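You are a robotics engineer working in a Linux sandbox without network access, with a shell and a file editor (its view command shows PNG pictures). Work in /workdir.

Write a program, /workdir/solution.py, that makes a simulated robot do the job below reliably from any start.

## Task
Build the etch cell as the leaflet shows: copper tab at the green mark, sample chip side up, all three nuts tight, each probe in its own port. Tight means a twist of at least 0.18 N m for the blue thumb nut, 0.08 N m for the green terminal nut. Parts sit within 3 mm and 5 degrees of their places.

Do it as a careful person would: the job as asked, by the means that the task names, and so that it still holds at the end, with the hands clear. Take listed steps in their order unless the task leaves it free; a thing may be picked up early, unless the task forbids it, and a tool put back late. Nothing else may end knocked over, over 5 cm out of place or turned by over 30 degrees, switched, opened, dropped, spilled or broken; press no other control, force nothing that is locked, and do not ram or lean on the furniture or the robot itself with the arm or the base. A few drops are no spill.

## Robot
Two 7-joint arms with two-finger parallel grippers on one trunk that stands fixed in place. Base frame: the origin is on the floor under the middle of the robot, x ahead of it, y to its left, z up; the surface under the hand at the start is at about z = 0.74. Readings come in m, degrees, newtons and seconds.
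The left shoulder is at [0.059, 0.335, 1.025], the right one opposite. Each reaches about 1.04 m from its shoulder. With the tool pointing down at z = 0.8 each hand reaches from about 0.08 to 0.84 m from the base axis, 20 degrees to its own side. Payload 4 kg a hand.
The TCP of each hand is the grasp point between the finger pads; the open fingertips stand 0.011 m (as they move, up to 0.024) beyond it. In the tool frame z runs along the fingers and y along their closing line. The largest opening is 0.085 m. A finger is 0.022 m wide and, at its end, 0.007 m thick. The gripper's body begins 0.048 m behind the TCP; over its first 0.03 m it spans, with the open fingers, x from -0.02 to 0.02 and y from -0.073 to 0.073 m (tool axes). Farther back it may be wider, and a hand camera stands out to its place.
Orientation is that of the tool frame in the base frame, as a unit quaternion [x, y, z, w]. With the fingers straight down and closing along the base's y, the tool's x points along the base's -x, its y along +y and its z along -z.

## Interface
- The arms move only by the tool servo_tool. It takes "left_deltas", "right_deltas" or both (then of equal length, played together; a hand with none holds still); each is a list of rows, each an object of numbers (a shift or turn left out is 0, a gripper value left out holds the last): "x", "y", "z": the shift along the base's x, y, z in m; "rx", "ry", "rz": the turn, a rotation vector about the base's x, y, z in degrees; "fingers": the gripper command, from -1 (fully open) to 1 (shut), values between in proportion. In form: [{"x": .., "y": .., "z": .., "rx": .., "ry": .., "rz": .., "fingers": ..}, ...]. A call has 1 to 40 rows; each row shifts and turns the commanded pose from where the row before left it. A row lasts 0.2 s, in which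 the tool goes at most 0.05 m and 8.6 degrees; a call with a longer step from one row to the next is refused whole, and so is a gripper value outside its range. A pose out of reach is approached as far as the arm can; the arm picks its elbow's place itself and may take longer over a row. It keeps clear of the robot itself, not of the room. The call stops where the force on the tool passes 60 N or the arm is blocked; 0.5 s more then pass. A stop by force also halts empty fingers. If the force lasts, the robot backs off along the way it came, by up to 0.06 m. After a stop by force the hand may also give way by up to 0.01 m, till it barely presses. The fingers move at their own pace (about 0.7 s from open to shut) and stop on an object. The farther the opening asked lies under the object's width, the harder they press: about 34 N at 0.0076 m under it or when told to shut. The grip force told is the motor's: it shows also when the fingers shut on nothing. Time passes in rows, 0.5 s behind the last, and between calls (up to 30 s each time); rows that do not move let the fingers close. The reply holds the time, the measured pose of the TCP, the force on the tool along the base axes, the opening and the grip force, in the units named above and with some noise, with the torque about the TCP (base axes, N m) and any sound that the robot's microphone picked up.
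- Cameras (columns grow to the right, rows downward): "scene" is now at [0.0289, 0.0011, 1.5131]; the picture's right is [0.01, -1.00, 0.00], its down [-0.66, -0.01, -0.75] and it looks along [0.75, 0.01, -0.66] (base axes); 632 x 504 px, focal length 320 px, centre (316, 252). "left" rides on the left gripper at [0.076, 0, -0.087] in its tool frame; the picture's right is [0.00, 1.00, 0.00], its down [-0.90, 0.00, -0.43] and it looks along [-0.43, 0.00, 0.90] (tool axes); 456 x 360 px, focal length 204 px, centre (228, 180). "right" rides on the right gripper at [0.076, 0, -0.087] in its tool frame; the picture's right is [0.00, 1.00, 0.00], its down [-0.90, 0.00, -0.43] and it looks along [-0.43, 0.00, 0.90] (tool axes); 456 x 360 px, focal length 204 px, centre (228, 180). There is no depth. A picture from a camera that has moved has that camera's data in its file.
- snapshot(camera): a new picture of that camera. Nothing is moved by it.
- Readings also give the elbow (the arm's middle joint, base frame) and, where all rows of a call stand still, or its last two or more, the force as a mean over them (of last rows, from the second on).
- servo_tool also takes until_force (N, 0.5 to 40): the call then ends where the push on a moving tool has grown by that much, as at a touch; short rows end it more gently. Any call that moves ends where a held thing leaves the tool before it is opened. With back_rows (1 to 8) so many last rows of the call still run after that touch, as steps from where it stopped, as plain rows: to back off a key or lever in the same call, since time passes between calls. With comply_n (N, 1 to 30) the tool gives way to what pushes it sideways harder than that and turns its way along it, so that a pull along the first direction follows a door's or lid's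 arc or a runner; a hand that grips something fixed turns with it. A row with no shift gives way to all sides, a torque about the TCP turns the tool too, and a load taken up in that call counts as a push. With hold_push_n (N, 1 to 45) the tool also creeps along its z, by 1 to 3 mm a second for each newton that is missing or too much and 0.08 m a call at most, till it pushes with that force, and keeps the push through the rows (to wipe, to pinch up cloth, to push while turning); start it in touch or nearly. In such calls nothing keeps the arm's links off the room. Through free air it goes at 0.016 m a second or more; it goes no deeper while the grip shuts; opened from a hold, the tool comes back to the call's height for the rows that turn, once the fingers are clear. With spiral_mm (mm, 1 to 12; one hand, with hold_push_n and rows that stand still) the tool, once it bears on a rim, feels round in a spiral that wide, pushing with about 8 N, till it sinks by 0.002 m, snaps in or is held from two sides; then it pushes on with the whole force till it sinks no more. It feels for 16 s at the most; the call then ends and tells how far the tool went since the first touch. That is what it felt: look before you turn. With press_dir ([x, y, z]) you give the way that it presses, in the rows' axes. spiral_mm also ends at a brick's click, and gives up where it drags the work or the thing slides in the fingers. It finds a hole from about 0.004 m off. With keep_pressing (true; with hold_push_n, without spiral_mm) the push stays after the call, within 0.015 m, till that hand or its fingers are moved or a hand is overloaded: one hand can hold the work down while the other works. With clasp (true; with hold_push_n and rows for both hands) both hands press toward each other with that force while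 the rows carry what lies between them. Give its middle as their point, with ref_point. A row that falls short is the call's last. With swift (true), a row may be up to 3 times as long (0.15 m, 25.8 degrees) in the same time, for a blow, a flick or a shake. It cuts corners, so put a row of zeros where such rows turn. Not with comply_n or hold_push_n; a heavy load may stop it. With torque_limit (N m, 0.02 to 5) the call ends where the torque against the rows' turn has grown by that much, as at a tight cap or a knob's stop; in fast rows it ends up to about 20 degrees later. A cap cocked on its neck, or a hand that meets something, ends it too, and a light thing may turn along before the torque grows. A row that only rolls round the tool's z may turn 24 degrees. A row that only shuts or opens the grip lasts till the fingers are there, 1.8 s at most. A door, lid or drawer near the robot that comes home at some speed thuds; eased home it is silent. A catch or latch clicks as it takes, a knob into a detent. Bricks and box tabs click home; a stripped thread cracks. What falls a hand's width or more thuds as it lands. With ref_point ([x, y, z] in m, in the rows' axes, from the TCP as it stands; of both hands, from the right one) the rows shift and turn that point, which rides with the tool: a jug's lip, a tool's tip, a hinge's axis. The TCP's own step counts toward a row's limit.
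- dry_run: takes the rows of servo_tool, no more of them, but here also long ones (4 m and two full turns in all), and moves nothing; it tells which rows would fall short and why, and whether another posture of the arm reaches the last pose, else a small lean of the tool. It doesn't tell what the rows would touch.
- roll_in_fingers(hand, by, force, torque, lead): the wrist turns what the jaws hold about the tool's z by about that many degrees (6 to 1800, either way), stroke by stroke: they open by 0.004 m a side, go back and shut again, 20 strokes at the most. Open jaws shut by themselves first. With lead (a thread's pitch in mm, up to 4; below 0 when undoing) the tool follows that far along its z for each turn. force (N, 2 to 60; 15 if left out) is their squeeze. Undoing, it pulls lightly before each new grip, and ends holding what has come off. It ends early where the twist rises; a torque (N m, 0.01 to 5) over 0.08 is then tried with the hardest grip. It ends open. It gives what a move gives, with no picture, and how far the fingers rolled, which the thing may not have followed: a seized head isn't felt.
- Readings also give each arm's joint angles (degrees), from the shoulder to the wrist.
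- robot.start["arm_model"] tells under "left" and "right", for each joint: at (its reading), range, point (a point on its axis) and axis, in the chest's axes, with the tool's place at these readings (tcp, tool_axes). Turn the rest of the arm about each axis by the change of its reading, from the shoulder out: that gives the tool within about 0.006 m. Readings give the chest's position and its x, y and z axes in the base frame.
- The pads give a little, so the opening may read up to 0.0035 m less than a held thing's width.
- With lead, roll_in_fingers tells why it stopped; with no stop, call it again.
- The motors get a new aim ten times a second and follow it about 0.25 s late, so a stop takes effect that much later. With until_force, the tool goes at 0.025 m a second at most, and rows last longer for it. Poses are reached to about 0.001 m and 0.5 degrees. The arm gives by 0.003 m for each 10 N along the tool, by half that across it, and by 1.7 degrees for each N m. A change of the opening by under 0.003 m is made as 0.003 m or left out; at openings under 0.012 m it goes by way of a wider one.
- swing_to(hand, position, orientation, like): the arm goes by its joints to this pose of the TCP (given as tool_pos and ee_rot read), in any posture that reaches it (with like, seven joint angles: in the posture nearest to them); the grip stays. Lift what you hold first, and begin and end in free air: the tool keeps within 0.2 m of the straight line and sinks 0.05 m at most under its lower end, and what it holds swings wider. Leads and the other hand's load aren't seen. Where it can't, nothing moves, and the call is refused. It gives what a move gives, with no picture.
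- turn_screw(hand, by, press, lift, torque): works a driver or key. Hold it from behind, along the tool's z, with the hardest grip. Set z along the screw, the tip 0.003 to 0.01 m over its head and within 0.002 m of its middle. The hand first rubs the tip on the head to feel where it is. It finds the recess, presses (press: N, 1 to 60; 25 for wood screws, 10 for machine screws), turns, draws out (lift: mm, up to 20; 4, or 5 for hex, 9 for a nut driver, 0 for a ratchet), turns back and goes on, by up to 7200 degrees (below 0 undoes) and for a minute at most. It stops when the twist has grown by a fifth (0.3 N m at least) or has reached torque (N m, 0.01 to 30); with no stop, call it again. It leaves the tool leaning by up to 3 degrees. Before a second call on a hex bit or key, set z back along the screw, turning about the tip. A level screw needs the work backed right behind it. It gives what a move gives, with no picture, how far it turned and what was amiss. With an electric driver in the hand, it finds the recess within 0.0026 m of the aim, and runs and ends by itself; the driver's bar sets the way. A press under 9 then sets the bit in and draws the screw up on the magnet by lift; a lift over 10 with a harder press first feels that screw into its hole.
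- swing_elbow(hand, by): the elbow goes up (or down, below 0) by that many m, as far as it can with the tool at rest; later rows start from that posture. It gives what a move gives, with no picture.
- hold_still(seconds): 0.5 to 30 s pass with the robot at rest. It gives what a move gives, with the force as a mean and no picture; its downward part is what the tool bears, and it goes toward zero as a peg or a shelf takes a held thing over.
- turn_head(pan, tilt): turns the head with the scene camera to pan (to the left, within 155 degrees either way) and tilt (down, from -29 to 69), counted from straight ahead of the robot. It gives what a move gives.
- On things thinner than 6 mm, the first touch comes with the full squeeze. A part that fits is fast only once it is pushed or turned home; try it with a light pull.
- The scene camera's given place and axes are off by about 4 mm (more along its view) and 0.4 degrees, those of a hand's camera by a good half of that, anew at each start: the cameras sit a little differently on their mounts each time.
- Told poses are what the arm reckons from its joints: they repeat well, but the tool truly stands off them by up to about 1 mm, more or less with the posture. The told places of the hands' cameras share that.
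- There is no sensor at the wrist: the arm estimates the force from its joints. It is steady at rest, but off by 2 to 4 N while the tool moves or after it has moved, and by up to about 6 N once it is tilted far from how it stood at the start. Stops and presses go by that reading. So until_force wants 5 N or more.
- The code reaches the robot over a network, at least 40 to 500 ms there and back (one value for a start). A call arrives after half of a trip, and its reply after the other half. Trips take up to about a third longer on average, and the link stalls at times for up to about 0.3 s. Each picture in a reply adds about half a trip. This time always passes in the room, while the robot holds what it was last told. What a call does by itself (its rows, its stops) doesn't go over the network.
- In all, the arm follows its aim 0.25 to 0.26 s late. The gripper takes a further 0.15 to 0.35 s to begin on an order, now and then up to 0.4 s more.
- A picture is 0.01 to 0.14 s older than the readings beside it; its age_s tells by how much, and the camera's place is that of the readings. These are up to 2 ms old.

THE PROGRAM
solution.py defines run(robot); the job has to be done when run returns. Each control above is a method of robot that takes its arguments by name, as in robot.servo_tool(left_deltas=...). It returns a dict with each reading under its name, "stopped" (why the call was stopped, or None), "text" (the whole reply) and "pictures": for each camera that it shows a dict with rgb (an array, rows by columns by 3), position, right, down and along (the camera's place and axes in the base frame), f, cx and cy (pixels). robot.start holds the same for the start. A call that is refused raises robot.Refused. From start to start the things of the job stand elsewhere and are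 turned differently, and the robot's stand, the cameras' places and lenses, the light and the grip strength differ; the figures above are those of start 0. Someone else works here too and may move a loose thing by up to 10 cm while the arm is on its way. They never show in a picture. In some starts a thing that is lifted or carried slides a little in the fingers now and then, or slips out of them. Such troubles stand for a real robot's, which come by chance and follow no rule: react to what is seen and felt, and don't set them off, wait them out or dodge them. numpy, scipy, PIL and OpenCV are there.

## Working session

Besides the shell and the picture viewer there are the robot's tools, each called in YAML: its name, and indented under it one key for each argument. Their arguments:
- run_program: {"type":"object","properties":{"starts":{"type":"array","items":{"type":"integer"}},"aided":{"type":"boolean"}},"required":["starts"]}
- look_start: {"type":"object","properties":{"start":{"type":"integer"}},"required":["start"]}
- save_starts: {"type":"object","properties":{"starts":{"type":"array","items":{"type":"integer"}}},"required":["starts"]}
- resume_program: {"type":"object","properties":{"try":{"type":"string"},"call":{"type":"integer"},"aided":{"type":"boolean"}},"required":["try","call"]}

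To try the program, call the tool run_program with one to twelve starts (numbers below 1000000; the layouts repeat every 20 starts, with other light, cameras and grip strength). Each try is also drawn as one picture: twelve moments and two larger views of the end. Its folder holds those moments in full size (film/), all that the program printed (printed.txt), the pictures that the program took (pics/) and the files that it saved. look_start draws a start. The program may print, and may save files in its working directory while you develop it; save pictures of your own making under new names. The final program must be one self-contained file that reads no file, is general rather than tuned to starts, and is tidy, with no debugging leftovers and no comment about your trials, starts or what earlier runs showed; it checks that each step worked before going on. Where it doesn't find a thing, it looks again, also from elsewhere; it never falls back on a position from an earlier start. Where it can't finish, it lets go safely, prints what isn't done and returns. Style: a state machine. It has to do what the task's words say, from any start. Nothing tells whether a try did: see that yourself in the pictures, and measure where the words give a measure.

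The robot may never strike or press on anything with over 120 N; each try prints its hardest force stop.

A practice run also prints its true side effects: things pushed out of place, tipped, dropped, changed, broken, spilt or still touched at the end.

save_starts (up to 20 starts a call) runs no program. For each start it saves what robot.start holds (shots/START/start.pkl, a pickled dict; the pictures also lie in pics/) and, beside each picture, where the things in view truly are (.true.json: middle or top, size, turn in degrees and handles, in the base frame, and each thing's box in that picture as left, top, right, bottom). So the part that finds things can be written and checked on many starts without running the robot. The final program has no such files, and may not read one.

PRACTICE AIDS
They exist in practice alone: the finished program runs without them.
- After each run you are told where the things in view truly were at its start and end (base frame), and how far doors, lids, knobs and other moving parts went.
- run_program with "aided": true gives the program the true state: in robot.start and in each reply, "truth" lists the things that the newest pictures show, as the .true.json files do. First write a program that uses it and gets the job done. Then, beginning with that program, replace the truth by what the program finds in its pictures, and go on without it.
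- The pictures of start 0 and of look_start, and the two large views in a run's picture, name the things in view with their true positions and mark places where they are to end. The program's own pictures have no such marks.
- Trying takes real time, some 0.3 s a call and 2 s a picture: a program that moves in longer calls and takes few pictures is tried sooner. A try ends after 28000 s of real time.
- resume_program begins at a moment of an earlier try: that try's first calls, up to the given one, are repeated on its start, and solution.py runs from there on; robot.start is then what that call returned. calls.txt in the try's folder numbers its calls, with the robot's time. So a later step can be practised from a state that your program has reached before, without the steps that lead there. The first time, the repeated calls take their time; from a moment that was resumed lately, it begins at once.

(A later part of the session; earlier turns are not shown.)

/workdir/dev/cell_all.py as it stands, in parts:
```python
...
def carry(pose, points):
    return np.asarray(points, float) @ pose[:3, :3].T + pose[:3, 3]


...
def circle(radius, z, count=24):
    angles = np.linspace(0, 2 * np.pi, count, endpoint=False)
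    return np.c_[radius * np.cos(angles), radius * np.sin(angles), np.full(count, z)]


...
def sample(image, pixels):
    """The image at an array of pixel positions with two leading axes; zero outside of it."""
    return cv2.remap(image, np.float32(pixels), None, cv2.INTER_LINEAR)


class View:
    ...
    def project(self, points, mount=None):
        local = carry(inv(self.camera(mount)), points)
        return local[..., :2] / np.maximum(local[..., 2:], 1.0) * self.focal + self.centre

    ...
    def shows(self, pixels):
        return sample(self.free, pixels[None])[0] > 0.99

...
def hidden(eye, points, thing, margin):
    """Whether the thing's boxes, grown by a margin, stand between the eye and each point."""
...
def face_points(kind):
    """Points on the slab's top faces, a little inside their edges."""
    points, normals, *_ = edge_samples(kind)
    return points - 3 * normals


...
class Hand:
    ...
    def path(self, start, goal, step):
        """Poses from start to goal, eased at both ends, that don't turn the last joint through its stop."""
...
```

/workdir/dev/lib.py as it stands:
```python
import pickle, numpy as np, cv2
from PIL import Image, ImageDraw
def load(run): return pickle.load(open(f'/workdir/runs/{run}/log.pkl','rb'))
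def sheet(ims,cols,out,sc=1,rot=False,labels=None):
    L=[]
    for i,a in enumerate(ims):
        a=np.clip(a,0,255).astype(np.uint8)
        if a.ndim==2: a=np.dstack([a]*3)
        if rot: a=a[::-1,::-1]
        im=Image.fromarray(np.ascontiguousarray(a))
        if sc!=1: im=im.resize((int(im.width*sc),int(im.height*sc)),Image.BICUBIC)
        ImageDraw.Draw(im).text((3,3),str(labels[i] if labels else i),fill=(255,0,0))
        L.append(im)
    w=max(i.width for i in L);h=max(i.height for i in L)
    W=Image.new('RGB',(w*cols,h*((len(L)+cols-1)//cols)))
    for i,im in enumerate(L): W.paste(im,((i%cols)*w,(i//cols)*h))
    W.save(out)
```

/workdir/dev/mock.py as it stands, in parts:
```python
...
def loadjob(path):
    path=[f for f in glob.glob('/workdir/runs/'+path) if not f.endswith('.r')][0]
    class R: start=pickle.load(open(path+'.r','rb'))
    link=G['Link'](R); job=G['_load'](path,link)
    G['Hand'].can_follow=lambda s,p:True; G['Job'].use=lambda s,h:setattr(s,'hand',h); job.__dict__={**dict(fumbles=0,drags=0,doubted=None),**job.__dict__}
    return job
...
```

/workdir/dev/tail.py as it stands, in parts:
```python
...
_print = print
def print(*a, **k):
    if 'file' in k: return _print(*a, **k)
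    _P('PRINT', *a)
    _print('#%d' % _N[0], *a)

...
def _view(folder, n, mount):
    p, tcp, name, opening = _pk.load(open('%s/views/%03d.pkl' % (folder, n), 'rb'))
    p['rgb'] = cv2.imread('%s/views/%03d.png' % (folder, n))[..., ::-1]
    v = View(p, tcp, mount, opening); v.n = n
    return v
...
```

```bash
cd /workdir/dev; cat show.py core.py mock.py lg.sh; python3 show.py 031_start85 3 1.3 6 9 12 15 32 35; grep -n "beige" ../runs/031_start85/log.txt | head -30
```

```text
# show.py RUN cols scale n[,crop]... : views with the last fits drawn (rotated 180); crop 'c' = centre half
from core import *
run=sys.argv[1]; run=int(run) if run.isdigit() else run; M=meta(run); ims=[]; sc=float(sys.argv[3])
for a in sys.argv[4:]:
    n=int(a.rstrip('cn')); v=getview(run,n,M); last={}
    for name,k,ns,G,P,q in M['fits']:
        if n in ns and (q>.3 or k not in last): last[k]=P
    v.rgb=np.float32(v.raw)
    if 'c' in a:
        im=overlay(v,[] if 'n' in a else [(KINDS[k],P) for k,P in last.items()],2*sc); h,w=im.shape[:2]; im=im[h//6:h//6+h//2,w//4:w*3//4]
    else: im=overlay(v,[] if 'n' in a else [(KINDS[k],P) for k,P in last.items()],sc)
    ims.append(im)
sheet(ims,int(sys.argv[2]),'/workdir/pics/a.png',1,True,sys.argv[4:])
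import os,glob
os.environ['OMP_NUM_THREADS']='1'
exec(compile(''.join(open(f).read() for f in sorted(glob.glob('/workdir/src/*.py'))),'/workdir/dev/cell_all.py','exec'))
open('/workdir/dev/cell_all.py','w').write(''.join(open(f).read() for f in sorted(glob.glob('/workdir/src/*.py'))))
import pickle,json,time
from lib import sheet,load
np.set_printoptions(precision=2,suppress=True,linewidth=200)
def overlay(view,items,sc=2):
    im=cv2.resize(view.rgb,None,fx=sc,fy=sc,interpolation=cv2.INTER_CUBIC).clip(0,255).astype(np.uint8).copy()
    for kind,pose in items:
        if pose is None: continue
        P=edge_samples(kind)[0] if isinstance(kind,Slab) else kind.hull()
        for u in (view.project(carry(pose,P))+.5)*sc-.5:
            if 0<=u[0]<im.shape[1]-1 and 0<=u[1]<im.shape[0]-1: im[int(round(u[1])),int(round(u[0]))]=(255,0,255)
    return im
def ps(T): return 'None' if T is None else '[%.1f %.1f %.1f yaw %.1f tilt %.1f]'%(*T[:3,3],yaw_of(T),tilt_of(T))

import sys
def rundir(n): return sorted(glob.glob('/workdir/runs/%03d_*'%n))[0] if isinstance(n,int) else glob.glob('/workdir/runs/'+n+'*')[0]
def meta(run): return pickle.load(open(rundir(run)+'/meta.pkl','rb'))
def getview(run,n,M=None):
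    d=rundir(run); p,tcp,name,opening=pickle.load(open('%s/views/%03d.pkl'%(d,n),'rb'))
    p['rgb']=cv2.imread('%s/views/%03d.png'%(d,n))[...,::-1]
    v=View(p,tcp,(M or meta(run))['mounts'][name],opening); v.n=n; v.raw=p['rgb']; return v
KINDS={k.name:k for k in [BASE,PLATE_TRAY,CELL_TRAY,LEAFLET]+[s.kind for s in STEPS]}
KINDS['OVER']=OVERTURNED_LID
import os,glob,sys,json,time
os.environ['OMP_NUM_THREADS']='1'
import __main__
src=''.join(open(f).read() for f in sorted(glob.glob('/workdir/src/*.py')))+open('/workdir/dev/tail.py').read()
open('/workdir/dev/cell_all.py','w').write(src)
G=__main__.__dict__
exec(compile(src,'/workdir/dev/cell_all.py','exec'),G)
G['_LOG']=open('/dev/null','w')
import pickle,numpy as np
np.set_printoptions(precision=2,suppress=True,linewidth=200)
def loadjob(path):
    path=[f for f in glob.glob('/workdir/runs/'+path) if not f.endswith('.r')][0]
    class R: start=pickle.load(open(path+'.r','rb'))
    link=G['Link'](R); job=G['_load'](path,link)
    G['Hand'].can_follow=lambda s,p:True; G['Job'].use=lambda s,h:setattr(s,'hand',h); job.__dict__={**dict(fumbles=0,drags=0,doubted=None),**job.__dict__}
    return job
G['loadjob']=loadjob
#!/bin/bash
# lg.sh RUN from_call to_call : part of the log
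f=$(ls -d /workdir/runs/$1* | head -1)/log.txt
awk -v a=$2 -v b=${3:-99999} '{ if (match($0,/^  #[0-9]+/)) n=substr($1,2)+0; if (n>=a && n<=b) print }' $f | grep -v " hold " | sed "s/{'until_force': \([0-9]*\)[.0]*}/u\1/; s/servo //; s/, /,/g; s/ j \[[^]]*\]//; s/the force on the tool changed by as much as was asked.*/force/" | cut -c1-${4:-170}
266:== LOCATE beige sample plate call 96 real 386
267:== SEARCH beige sample plate call 96 real 386
268:PRINT beige sample plate: looking for it
278:    edge beige sample plate [100, 103, 106, 109] q0.17 [638.7 -22.2 750.9 y84.7 t0.0] d(1.43 3.45 -1.08 | 0.0 0.0 0.7)
279:    edge beige sample plate [100, 103, 106, 109] q0.19 [638.1 -22.4 753.5 y84.2 t2.0] d(1.15 4.06 1.54 | -0.2 2.0 0.2)
280:    edge beige sample plate [100, 103, 106, 109] q0.19 [638.1 -22.4 753.6 y84.2 t2.0] d(-0.25 0.64 2.70 | -0.0 2.0 -0.5)
281:    edge beige sample plate [100, 103, 106, 109] q0.08 [641.0 1.4 750.3 y84.7 t0.0] d(0.85 5.08 -1.71 | 0.0 0.0 0.7)
282:    edge beige sample plate [100, 103, 106, 109] q0.08 [642.0 1.5 746.9 y85.2 t2.9] d(1.12 4.11 -5.07 | -2.0 -2.1 1.2)
283:    edge beige sample plate [100, 103, 106, 109] q0.08 [641.9 1.6 747.0 y85.2 t2.2] d(0.32 -0.83 -3.28 | -0.7 -2.1 0.5)
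284:    edge beige sample plate [100, 103, 106, 109] q0.07 [643.4 -14.4 769.0 y84.1 t0.0] d(-2.20 -1.66 -3.05 | 0.0 0.0 0.1)
285:    edge beige sample plate [100, 103, 106, 109] q0.08 [643.4 -15.7 768.4 y84.4 t1.3] d(-3.55 -1.75 -3.60 | 0.3 -1.3 0.4)
286:    edge beige sample plate [100, 103, 106, 109] q0.10 [650.2 -19.4 764.9 y84.9 t2.1] d(-4.33 -7.31 -4.04 | 0.9 -1.9 0.8)
287:    edge beige sample plate [100, 103, 106, 109] q0.10 [712.2 -83.2 814.6 y162.7 t0.0] d(1.92 -0.31 2.63 | 0.0 0.0 -1.3)
288:    edge beige sample plate [100, 103, 106, 109] q0.11 [713.3 -80.8 815.8 y165.5 t3.8] d(1.52 -2.86 3.80 | 3.0 2.3 1.5)
289:    edge beige sample plate [100, 103, 106, 109] q0.12 [714.1 -84.3 813.4 y165.1 t4.7] d(-2.17 0.52 -1.20 | 1.9 4.3 2.4)
300:PRINT beige sample plate: it is nowhere to be seen
301:== RECOVER beige sample plate call 123 real 463
302:== NEXT_STEP beige sample plate call 123 real 463
303:== LOCATE beige sample plate call 123 real 463
304:== SEARCH beige sample plate call 123 real 463
305:PRINT beige sample plate: looking for it
326:PRINT beige sample plate: it is nowhere to be seen
327:== RECOVER beige sample plate call 151 real 524
328:== NEXT_STEP beige sample plate call 151 real 524
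329:== LOCATE beige sample plate call 151 real 524
330:== SEARCH beige sample plate call 151 real 524
331:PRINT beige sample plate: looking for it
351:PRINT beige sample plate: it is nowhere to be seen
352:== RECOVER beige sample plate call 178 real 584
353:== SURVEY beige sample plate call 178 real 584
```

View /workdir/pics/a.png

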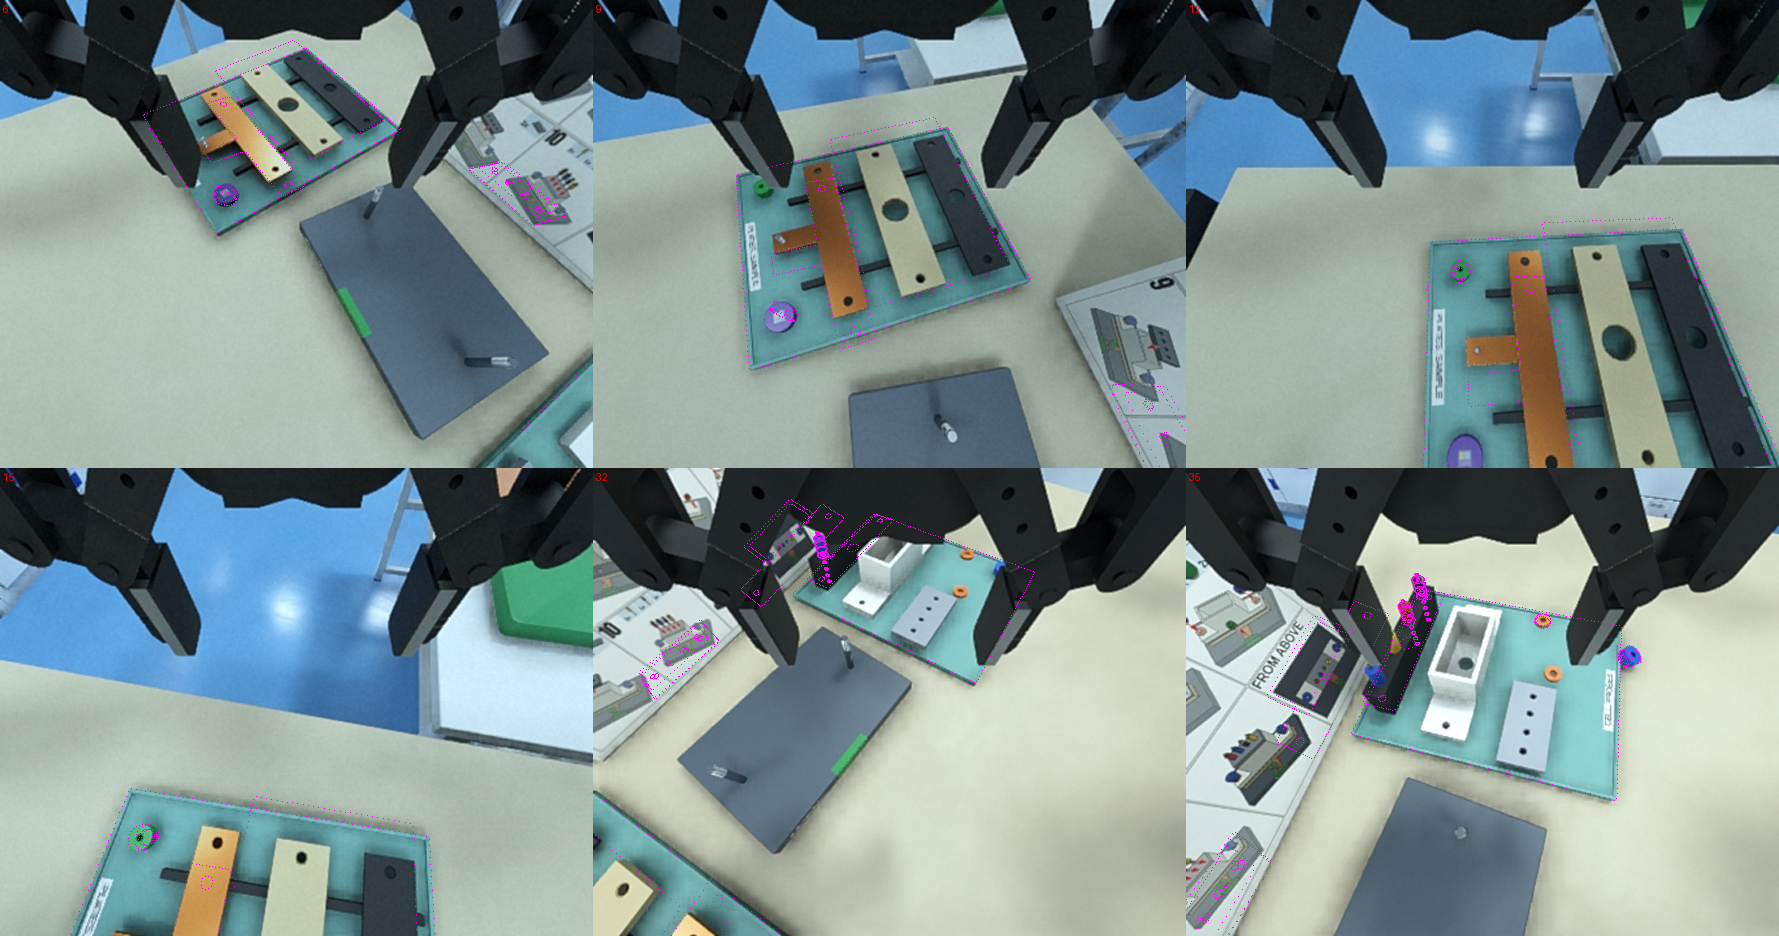

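```bash
cd /workdir/dev; cat cols.py; ls ../runs | wc -l; for d in ../runs/*; do n=$(ls $d/views 2>/dev/null | wc -l); echo -n "$(basename $d):$n "; done; echo; ls ../shots | head -50; cat tail.py
```

```text
from meas import *
import json,collections,colorsys
D=collections.defaultdict(list)
spots={'etch cell base':[(0,0,.76),(0.03,-.04,.76)],'copper contact plate':[(x,.024,.761) for x in(-.07,-.03,0,.03,.07)],'beige sample plate':[(x,0,.766) for x in(-.05,.05)],
'black seal plate':[(x,0,.761) for x in(-.05,.05)],'grey cell lid':[(0,.015,.764),(0,-.015,.764)],'white cell body':[(-.07,-.01,.76),(.07,-.01,.76)],
'orange spacer ring':[(.008,0,0),(-.008,0,0),(0,.008,0),(0,-.008,0)],'blue thumb nut':[(.008,0,0),(-.008,0,0),(0,.008,0),(0,-.008,0)],'green terminal nut':[(.006,0,0),(-.006,0,0),(0,.006,0),(0,-.006,0)],'purple chip sample':[(.01,0,0),(-.01,0,0),(0,.01,0),(0,-.01,0)]}
for s in range(20):
    st=pickle.load(open(f'../shots/{s}/start.pkl','rb'))
    for c in('left','right'):
        v=V(st['pictures'][c]); T=json.load(open(f'../shots/{s}/pics/000_{c}.true.json'))['things']
        def get(P):
            uv=v.proj(P,np.zeros(6)); ok=(uv[:,0]>3)&(uv[:,0]<452)&(uv[:,1]>3)&((uv[:,1]<200)|((abs(uv[:,0]-228)<65)&(uv[:,1]<300)))
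            return samp(cv2.blur(v.img,(2,2)),uv[ok])
        for t in T:
            if t['name'] not in spots or t['tilt']>0: continue
            P=np.array(spots[t['name']],float); z=P[:,2].copy(); P[:,2]=0
            P=Rot.from_euler('z',t['yaw'],degrees=True).apply(P)+t['centre']; P[:,2]=np.where(z>0,z,t['foot_top_z'][1])
            g=get(P)
            if len(g): D[t['name']]+=list(g) if 'copper' in t['name'] else [g[np.argsort(g.max(1)-g.min(1))[len(g)//2]]]
            if t['name']=='beige sample plate':
                D['tray']+=list(get(Rot.from_euler('z',t['yaw'],degrees=True).apply([[0,-.04,0],[0.03,-.14,0]])+[*t['centre'][:2],.748]))
        D['table']+=list(get(np.array([[.42,v.p0[1]*.8,.74],[.35,v.p0[1]*.7,.74]])))
for k,l in D.items():
    a=np.array(l,np.float32); h=cv2.cvtColor(a[None]/255,cv2.COLOR_RGB2HSV)[0]
    print('%-22s'%k,len(a),'H',np.percentile(h[:,0],[0,10,50,90,100]).round(),'S',np.percentile(h[:,1],[0,10,50,90,100]).round(2),'V',np.percentile(h[:,2],[0,10,50,90,100]).round(2))
ims=[pickle.load(open(f'../shots/{s}/start.pkl','rb'))['pictures'][c]['rgb'][80:300,60:400] for s in (1,5,6,9,10,12,14,18) for c in('left','right')]
sheet(ims,4,'../pics/m.png',1.3,True)
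129
002_start6:0 003_start0:0 004_start2:0 004_start7:0 005_start6:0 006_start0:0 007_start2:8 008_start2:70 009_start2:10 010_start2:60 011_start2:6 012_start2:28 013_start2:46 014_start2:6 015_start2:4 016_start2:4 017_start2:264 018_start20:406 018_start21:318 018_start22:116 018_start23:116 018_start25:116 018_start26:118 018_start35:136 018_start39:354 019_start101:56 019_start104:56 019_start105:56 019_start106:56 019_start108:56 019_start109:56 019_start110:56 019_start111:56 019_start112:56 019_start113:56 019_start114:56 019_start118:56 020_start101:50 020_start102:76 020_start104:72 020_start105:46 020_start106:82 020_start108:68 020_start110:166 020_start112:74 020_start113:46 020_start115:68 020_start118:156 021_start40:338 021_start41:362 021_start43:362 021_start44:346 021_start45:362 021_start46:146 021_start48:350 021_start49:394 021_start50:368 021_start52:146 021_start57:202 021_start58:370 022_start60:338 022_start62:344 022_start66:394 022_start67:346 022_start71:326 022_start72:372 022_start73:342 022_start74:330 022_start75:328 022_start76:340 022_start77:342 022_start79:326 023_start100:64 023_start107:64 024_start120:855 024_start121:1059 024_start122:363 024_start123:642 024_start125:1173 024_start127:852 024_start128:393 024_start131:918 024_start133:861 024_start134:255 024_start136:699 024_start137:870 025_start140:0 025_start141:0 025_start143:0 025_start145:0 025_start146:0 025_start147:0 025_start149:0 025_start151:0 025_start152:0 025_start153:0 025_start156:0 025_start158:0 026_start141:810 026_start143:909 026_start146:1065 026_start149:609 026_start152:1425 026_start153:861 026_start156:894 027_start81:0 027_start98:0 028_start161:762 028_start163:960 028_start165:963 028_start167:1065 028_start169:783 028_start171:1095 028_start173:645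 028_start177:624 029_start171:38 030_start177:44 031_start80:370 031_start83:342 031_start84:340 031_start85:252 031_start86:402 031_start88:336 031_start89:522 031_start90:330 031_start91:344 031_start92:360 031_start94:330 031_start99:422 
0
1
10
11
12
13
14
15
16
17
18
19
2
3
4
5
6
7
8
9


# ======================================= DEV ONLY ============================================
import os as _os, pickle as _pk, json as _js, time as _tm, traceback as _tb, sys as _sys, io as _io
_CFG = _js.load(open('/workdir/dev/cfg.json'))
_LOG = None
_N = [0]; _LAST = ['left']
def _P(*a):
    print(*a, file=_LOG, flush=True)
def _ps(T):
    return 'None' if T is None else '[%.1f %.1f %.1f y%.1f t%.1f]' % (*T[:3, 3], yaw_of(T), tilt_of(T))
def _d(a, b):
    d = inv(a) @ b
    return '(%.2f %.2f %.2f | %.1f %.1f %.1f)' % (*d[:3, 3], *turn_between(np.eye(4), d))
_print = print
def print(*a, **k):
    if 'file' in k: return _print(*a, **k)
    _P('PRINT', *a)
    _print('#%d' % _N[0], *a)

_call = Link.call
def _logged_call(self, control, **kw):
    t = _tm.time()
    try:
        r = _call(self, control, **kw)
    except Trouble as e:
        _P('  REFUSED', control, e); raise
    if control != 'dry_run' or _CFG.get('count_dry', True): _N[0] += 1
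    h = kw.get('hand') or kw.get('camera') or ('left' if 'left_deltas' in kw else 'right')
    R = self.readings
    if control == 'snapshot':
        p = dict(r['pictures'][h]); cv2.imwrite('views/%03d.png' % _N[0], p.pop('rgb')[..., ::-1])
        _pk.dump((p, 1000 * np.array(R[h + '_tool_pos']) - _HE.get(h, 0) * UP, h, 1000 * R[h + '_opening']), open('views/%03d.pkl' % _N[0], 'wb'))
    elif control == 'hold_still' and kw['seconds'] == 0.5:
        h = _LAST[0]; _P('  #%d hold %s F %s' % (_N[0], np.round(np.array(R[h + '_tool_pos']) * 1000, 1).tolist(), R.get(h + '_mean force')))
    elif control == 'dry_run':
        _P('  #%d dry %s' % (_N[0], r['text'][:200]))
    else:
        rows = kw.get(h + '_deltas', []); _LAST[0] = h
        extra = {k: v for k, v in kw.items() if 'deltas' not in k and k not in ('hand', 'position', 'orientation', 'like')}
        _P('  #%d t%.0f %s %s n%d %s pos %s F %s open %.1f gf %.0f j %s %s' % (_N[0], R['time_s'], control[:5], h[0], len(rows), extra or '', np.round(np.array(R[h + '_tool_pos']) * 1000, 1).tolist(), R[h + '_contact_force'], 1000 * R[h + '_opening'], R[h + '_grasp_force'], [int(v) for v in R[h + '_joint angles']], 'STOP ' + r['stopped'][:110] if r['stopped'] else '') + (' yaw %.0f tq %s' % (yaw_of(frame(turn=Rotation.from_quat(R[h + '_ee_rot']).as_rotvec(degrees=True)) @ DOWN), R[h + '_wrist_torque'][2]) if 'torque_limit' in kw or control == 'roll_in_fingers' else ''))
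        known = ('time_s', 'left', 'right', 'chest', 'head', 'stopped')
        rest = [l for l in r['text'].split('\n') if not l.startswith(known)]
        if rest: _P('     ', ' | '.join(rest)[:400])
    return r
Link.call = _logged_call

_look = Hand.look
def _logged_look(self):
    _HE[self.name] = self.height_error
    v = _look(self); v.n = _N[0]; v.opening = self.opening
    _META[v.n] = (self.name, v.opening)
    return v
Hand.look = _logged_look
_META = {}; _FITS = []; _HE = {}
_DEPTH = [0]
def _wrap_fit(f, name):
    def g(kind, guess, views, *a, **k):
        _DEPTH[0] += 1
        try: fit = f(kind, guess, views, *a, **k)
        finally: _DEPTH[0] -= 1
        if not _DEPTH[0]:
            ns = [v.n for v in views]
            G = guess if np.ndim(guess) == 2 else centred_at(kind, guess)
            _P('    %s %s %s q%.2f %s d%s' % (name, kind.name + '(over)' * (kind is OVERTURNED_LID), ns, fit.quality, _ps(fit.pose), _d(G, fit.pose)))
            _FITS.append((name, 'OVER' if kind is OVERTURNED_LID else kind.name, ns, G, fit.pose, fit.quality))
        return fit
    return g
fit_edges = _wrap_fit(fit_edges, 'edge'); fit_round = _wrap_fit(fit_round, 'round'); fit_any_way_up = _wrap_fit(fit_any_way_up, 'any'); fit_patch = _wrap_fit(fit_patch, 'patch')
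_cal = calibrate
def calibrate(views, base):
    f = _cal(views, base); _P('    calibrate', np.round(views[0].mount, 2), _ps(f.pose), 'q%.2f' % f.quality); return f

if _CFG.get('troubles'): MOST_TROUBLES = _CFG['troubles']
if _CFG.get('lenient'):
    _check = Job.check
    def _lenient(self):
        try: return _check(self)
        except Trouble as e:
            if 'not seen in its seat' not in str(e): raise
            print('LENIENT', self.step.kind.name, e)
            self.thing.pose, self.thing.seated = self.world.seat(self.step), True; self.done[self.step] = self.thing
            return State.NEXT_STEP
    Job.check = _lenient
_KINDS = {k.name: k for k in [BASE, PLATE_TRAY, CELL_TRAY, LEAFLET] + [s.kind for s in STEPS]}
_KINDS['OVER'] = OVERTURNED_LID
class _Pickler(_pk.Pickler):
    def persistent_id(self, o):
        if o is OVERTURNED_LID: return ('kind', 'OVER')
        if isinstance(o, (Slab, Round)): return ('kind', o.name)
        if isinstance(o, Step): return ('step', STEPS.index(o))
        if isinstance(o, State): return ('state', o.name)
        if isinstance(o, Link): return ('link',)
        if isinstance(o, type) and o in (Job, Hand, World, Thing, Plan, Target): return ('cls', o.__name__)
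        if isinstance(o, View): return ('view', o.n, o.mount)
def _save(job, name):
    with open(name, 'wb') as f: _Pickler(f).dump(job)
def _view(folder, n, mount):
    p, tcp, name, opening = _pk.load(open('%s/views/%03d.pkl' % (folder, n), 'rb'))
    p['rgb'] = cv2.imread('%s/views/%03d.png' % (folder, n))[..., ::-1]
    v = View(p, tcp, mount, opening); v.n = n
    return v
def _load(name, link):
    class U(_pk.Unpickler):
        def persistent_load(self, i):
            if i[0] == 'view':
                try: return _view(_os.path.dirname(_os.path.dirname(name)), i[1], i[2])
                except Exception: return None
            return {'kind': lambda: _KINDS[i[1]], 'step': lambda: STEPS[i[1]], 'state': lambda: State[i[1]], 'link': lambda: link, 'cls': lambda: globals()[i[1]]}[i[0]]()
    job = U(open(name, 'rb')).load()
    job.views = [v for v in job.views if v is not None]
    return job

def run(robot):
    global _LOG
    _LOG = open('log.txt', 'w'); _os.makedirs('states', exist_ok=True); _os.makedirs('views', exist_ok=True)
    t0 = _tm.time(); _prev = None
    if _CFG.get('resume'):
        link = Link(robot); job = _load(_CFG['resume'], link)
        link.readings = {**_pk.load(open(_CFG['resume'] + '.r', 'rb')), **link.readings}
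        _N[0] = int(_os.path.basename(_CFG['resume']).split('_')[0])
    else:
        job = Job(robot)
    if _CFG.get('patch'): globals()['job'] = job; exec(open(_CFG['patch']).read(), globals())
    try:
        while job.state is not State.DONE:
            name = 'states/%04d_%s' % (_N[0], job.state.name)
            _save(job, name); _pk.dump({k: v for k, v in job.link.readings.items() if k not in ('pictures', 'truth')}, open(name + '.r', 'wb'))
            _pk.dump(dict(meta=_META, fits=_FITS, mounts={h.name: h.mount for h in job.hands}), open('meta.pkl', 'wb'))
            _P('== %s %s call %d real %.0f' % (job.state.name, job.step.kind.name, _N[0], _tm.time() - t0))
            if job.state is State.PICK:
                p = job.plan; _P('    plan', p.hand.name, 'seat' if job.to_seat else 'spot', 'grip', _d(np.eye(4) @ DOWN, p.grip), 'take', _ps(p.start @ p.grip @ DOWN), 'leave', _ps(p.goal @ p.grip @ DOWN))
            if job.state is State.NEXT_STEP and _prev is State.SURVEY:
                for t in job.world.things(): _P('    found', t.kind.name, _ps(t.pose))
                miss = [t.kind.name for t in job.world.parts if t.pose is None]
                if miss: _print('not found in survey', miss)
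            if _CFG.get('stop') and job.state.name == _CFG['stop'][0] and len(job.done) >= _CFG['stop'][1]: break
            _prev = job.state; job.state = job.advance()
    except Exception:
        _P(_tb.format_exc()); _print(_tb.format_exc()[-700:])
    _pk.dump(dict(meta=_META, fits=_FITS, mounts={h.name: h.mount for h in job.hands}), open('meta.pkl', 'wb'))
    _print('steps done', len(job.done), 'calls', _N[0], 'real %.0f' % (_tm.time() - t0), 'cpu %.0f' % _tm.process_time(), 'MB', __import__('resource').getrusage(0).ru_maxrss // 1024)
```

```bash
cd /workdir; cat src/c_arm.py
```

```text
# ---------------------------------------------------------------------------------------------
# Moving the arms
# ---------------------------------------------------------------------------------------------

class Trouble(Exception):
    """A step did not work out."""


class Link:
    """The robot's controls and its newest readings."""

    def __init__(self, robot):
        self.robot = robot
        self.readings = dict(robot.start)

    def call(self, control, **arguments):
        try:
            reply = getattr(self.robot, control)(**arguments)
        except self.robot.Refused as refusal:
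            raise Trouble(f"{control} was refused: {refusal}") from refusal
        self.readings.update(reply)
        return reply


WRIST_BACK = 309.5      # from the TCP to the middle of the wrist
REACH = 724.0           # from the shoulder to the wrist, with the elbow still a little bent
POSTURES = {"left": [0, 45, -45, 70, 35, 75, 50], "right": [-20, 40, -60, 90, 35, 70, 50]}


def rows_between(poses):
    return [dict(zip(("x", "y", "z", "rx", "ry", "rz"),
                     map(float, (*(end[:3, 3] - start[:3, 3]) / 1000, *turn_between(start, end)))))
            for start, end in zip(poses, poses[1:])]


def straight(start, end, step, turn):
    """Poses on the straight way from start to end, no farther apart than this step and turn."""
    count = int(max(norm((end - start)[:3, 3]) / step, norm(turn_between(start, end)) / turn)) + 1
    return [between(start, end, share) for share in np.linspace(0, 1, count + 1)]


def fingers_row(opening):
    return {"fingers": float(np.clip(1 - 2 * opening / WIDEST, -1, 1))}


class Hand:
    def __init__(self, link, name):
        self.link, self.name = link, name
        self.side = 1 if name == "left" else -1
        shoulder = np.dot(link.readings["arm_model"][name]["point"][1], link.readings["chest axes"])
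        self.shoulder = 1000 * (shoulder + link.readings["chest position"])
        self.mount = np.zeros(6)    # the error of its camera's told place
        self.height_error = 0.0     # and of its own told height
        self.calibrated = False
        self.aim = None             # where it was last sent
        self.parked = False

    def reading(self, what):
        return self.link.readings[f"{self.name}_{what}"]

    @property
    def pose(self):
        return frame(1000 * np.array(self.reading("tool_pos")) - self.height_error * UP,
                     Rotation.from_quat(self.reading("ee_rot")).as_rotvec(degrees=True))

    @property
    def opening(self):
        return 1000 * self.reading("opening")

    def holds(self, width):
        return width - 5 < self.opening < width + 3

    def look(self):
        """Lets the arm settle and takes a picture."""
        self.link.call("hold_still", seconds=0.5)
        picture = self.link.call("snapshot", camera=self.name)["pictures"][self.name]
        return View(picture, self.pose[:3, 3], self.mount, self.opening)

    # Where the arm can go

    def arm(self, pose):
        """From the shoulder to the wrist."""
        return pose[:3, 3] - WRIST_BACK * pose[:3, 2] - self.shoulder

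    def attitude(self, pose):
        """The tool's lean as a rotation vector, and its roll: 0 with the camera toward the shoulder."""
        lean = turn_onto(-UP, pose[:3, 2])
        yaw = bearing(-(frame(turn=-lean) @ pose)[:3, 0])
        return lean, (self.side * (yaw - bearing(self.arm(pose))) + 32) % 360 - 32

    def upright(self, position, roll=90.0):
        return tool_pose(position, bearing(position - self.shoulder) + self.side * roll)

    def within_reach(self, pose):
        """The pose, drawn toward the shoulder at its height as far as need be."""
        arm = self.arm(pose)
        excess = norm(arm[:2]) - np.sqrt(max((REACH + 4) ** 2 - arm[2] ** 2, 0))
        return shifted(pose, -max(excess, 0) * heading(bearing(arm)))

    def facing(self, point, distance, roll):
        """The tool pointing down at the point from this far, and leaning outward if the arm is short of it."""
        pose = self.upright(point + distance * UP, roll) @ frame((10, 0, 0))
        lean = np.degrees(min(apart(pose, self.within_reach(pose)) / (distance + WRIST_BACK), 0.3))
        return self.within_reach(turned(pose, lean * np.cross(heading(bearing(point - self.shoulder)), UP), point))

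    def path(self, start, goal, step):
        """Poses from start to goal, eased at both ends, that don't turn the last joint through its stop."""
        def place(pose):
            lean, roll = self.attitude(pose)
            return np.array([*pose[:3, 3], *lean, bearing(self.arm(pose)) + self.side * roll])

        first, change = place(start), place(goal) - place(start)
        count = int(1.5 * max(norm(change[:3]) / step, (norm(change[3:6]) + abs(change[6])) / 8)) + 2
        shares = np.linspace(0, 1, count + 1)[1:]
        places = first + np.outer(shares ** 2 * (3 - 2 * shares), change)
        return [self.within_reach(frame(p[:3], p[3:6]) @ tool_pose((0, 0, 0), p[6])) for p in places]

    def can_follow(self, poses):
        """Asks the robot whether the arm gets through these poses, one after the other."""
        route = [self.pose]
        for pose in poses:
            route += self.path(route[-1], pose, 1000)[::-6][::-1]
        reply = self.link.call("dry_run", **{f"{self.name}_deltas": rows_between(route)[:40]})
        return f"{self.name} hand would fall short" not in reply

    # Moves

    def origin(self):
        """Where the next move counts from. The arm settles with some scatter, so a small error is only partly made up for."""
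        pose = self.pose
        if self.aim is None or norm((self.aim - pose)[:3, 3]) > 2.5:
            return pose
        return between(pose, self.aim, 0.6)

    def follow(self, route, **options):
        """Goes through these poses, a row for each; returns why it was stopped, if it was."""
        rows, self.aim, self.parked = rows_between(route), None, False
        for first in range(0, len(rows), 40):
            stopped = self.link.call("servo_tool", **{f"{self.name}_deltas": rows[first:first + 40]}, **options)["stopped"]
            if stopped:
                return stopped
        self.aim = route[-1]
        return None

    def move(self, *goals, step=45.0):
        """Goes through free air by way of these poses."""
        route = [self.origin()]
        for goal in goals:
            route += self.path(route[-1], goal, step)
        stopped = self.follow(route)
        if stopped or norm(self.pose[:3, 3] - route[-1][:3, 3]) > 5:
            raise Trouble(f"the {self.name} hand did not get where it was sent: {stopped or 'it fell short'}")

    def travel(self, goal, height, step=45.0):
        """Goes up till the TCP is at least this high, across, and down to the goal."""
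        start = self.pose
        corners = [at_height(pose, height) for pose in (start, goal) if pose[2, 3] < height - 3]
        self.move(*corners, goal, step=step)

    def feel(self, goal, step, force=7.0):
        """Goes straight to the goal in short steps; returns whether it got there without a touch."""
        return not self.follow(straight(self.origin(), goal, step, 2), until_force=force)

    def drag(self, shift):
        """Presses a little on what the fingertips touch, and moves sideways."""
        start = self.pose
        self.follow([start, *straight(raised(start, -1.5), shifted(raised(start, -2), shift), 2, 2)], until_force=20)

    def set_fingers(self, opening):
        self.link.call("servo_tool", **{f"{self.name}_deltas": [fingers_row(opening)]})

    def stroke(self, start, by, width, thread):
        """Takes a nut anew at start and turns it by a part of a turn; returns whether it ran freely."""
        rows = [fingers_row(width + 6), *rows_between(straight(self.origin(), start, 5, 8)), fingers_row(width - 1.5)]
        self.aim = None if self.link.call("servo_tool", **{f"{self.name}_deltas": rows})["stopped"] else start
        end = raised(turned(start, -by * UP, start[:3, 3]), -thread.pitch * by / 360)
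        return self.aim is not None and not self.follow(straight(start, end, 5, 8), torque_limit=thread.twist)

    def screw(self, by, thread):
        """Turns a nut down by so many degrees at most; returns how far it went, and whether it became tight."""
        self.aim = None
        reply = self.link.call("roll_in_fingers", hand=self.name, by=by, lead=thread.pitch, torque=thread.twist)
        stopped = reply["stopped"] or ""
        slipping = re.search(r"slip, at about ([\d.]+) N m", stopped)
        tight = "torque asked for" in stopped or bool(slipping) and float(slipping[1]) > 1.1 * thread.tight
        if stopped and not tight:
            raise Trouble(f"the screwing was stopped: {stopped}")
        return reply["fingers rolled"], tight

    def spiral(self):
        """Feels round for the hole that the held part has just missed, and lets the part down into it."""
        self.aim = None
        self.link.call("servo_tool", **{f"{self.name}_deltas": [{}] * 3}, hold_push_n=5, spiral_mm=4, press_dir=[0, 0, -1])

    def park(self):
        """Goes out of the other hand's way; if it can, by the joints and into the arm's usual posture."""
        if self.parked:
            return
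        pose = tool_pose((420, self.side * 520, 980), self.side * 90)
        try:
            self.link.call("swing_to", hand=self.name, position=(pose[:3, 3] / 1000).tolist(),
                           orientation=Rotation.from_matrix(pose[:3, :3]).as_quat().tolist(), like=POSTURES[self.name])
            self.aim = None
        except Trouble:
            self.move(pose)
        self.parked = True
```

```bash
cd /workdir/dev; cat > wb.py <<'E'
import mock,glob,os,collections
runs=[d for d in sorted(glob.glob('/workdir/runs/0[123]*')) if os.path.basename(d)[:3] in ('018','019','020','021','022','023','024','026','028','031')]
out={}
for d in runs:
    name=os.path.basename(d)
    st=sorted(f for f in glob.glob(d+'/states/*_NEXT_STEP'))
    if not st: continue
    try: job=loadjob(name+'/states/'+os.path.basename(st[0]))
    except Exception as e: _print(name,'ERR',e); continue
    n0=int(os.path.basename(st[0])[:4]); w=job.world
    mounts={h.name:h.mount for h in job.hands}
    rec={}
    for f in sorted(glob.glob(d+'/views/*.pkl')):
        n=int(os.path.basename(f)[:-4])
        if n>n0: continue
        h=pickle.load(open(f,'rb'))[2]; v=_view(d,n,mounts[h])
        def rgb(P):
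            px=v.project(P); ok=v.shows(px)
            return sample(v.rgb,px[None])[0][ok]
        r={}
        r['base']=rgb(carry(w.base.pose,list(product(range(-60,61,15),range(-55,60,15),(20,)))))
        r['table']=rgb(carry(w.base.pose,list(product(range(-100,101,20),range(-260,-120,20),(0,)))))
        for t,k in ((w.plate_tray,'ptray'),(w.cell_tray,'ctray')):
            if t.pose is not None: r[k]=rgb(carry(t.pose,list(product(range(-100,101,20),(-135,-125),(8,)))))
        for t in w.parts:
            if t.pose is None: continue
            if isinstance(t.kind,Slab):
                P=carry(t.pose,face_points(t.kind)); P=P[~hidden(v.eye,P,t,-.3)]
            else: P=carry(t.pose,circle(.36*t.kind.width,t.kind.high))
            if len(P): r[t.kind.name]=np.vstack([r.get(t.kind.name,np.zeros((0,3))),rgb(P)])
        rec[n]=(h,{k:np.median(a,axis=0) for k,a in r.items() if len(a)>=8})
    out[name]=rec
pickle.dump(out,open('wb.pkl','wb'))
E
time python3 wb.py; cat > wb2.py <<'E'
import pickle,numpy as np,cv2
D=pickle.load(open('wb.pkl','rb'))
def hsv(a): return cv2.cvtColor(np.float32(a).reshape(1,1,3)/255,cv2.COLOR_RGB2HSV)[0,0]
for run,rec in D.items():
    s='%-13s'%run
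    for h in ('left','right'):
        for k in ('base','table'):
            a=[r[k] for hh,r in rec.values() if hh==h and k in r]
            if a: m=np.median(a,axis=0); s+=' %s %3.0f %3.0f %3.0f (%.2f %.2f)'%(k[0],*m,m[0]/m[1],m[2]/m[1])
        s+=' |'
    print(s)
E
python3 wb2.py
```

```text
Traceback (most recent call last):
  File "/workdir/dev/wb.py", line 16, in <module>
    h=pickle.load(open(f,'rb'))[2]; v=_view(d,n,mounts[h])
      ^^^^^^
NameError: name 'pickle' is not defined. Did you mean: '_Pickler'? Or did you forget to import 'pickle'?

real	0m0.494s
user	0m0.425s
sys	0m0.051s
Traceback (most recent call last):
  File "/workdir/dev/wb2.py", line 2, in <module>
    D=pickle.load(open('wb.pkl','rb'))
                  ~~~~^^^^^^^^^^^^^^^
FileNotFoundError: [Errno 2] No such file or directory: 'wb.pkl'
```

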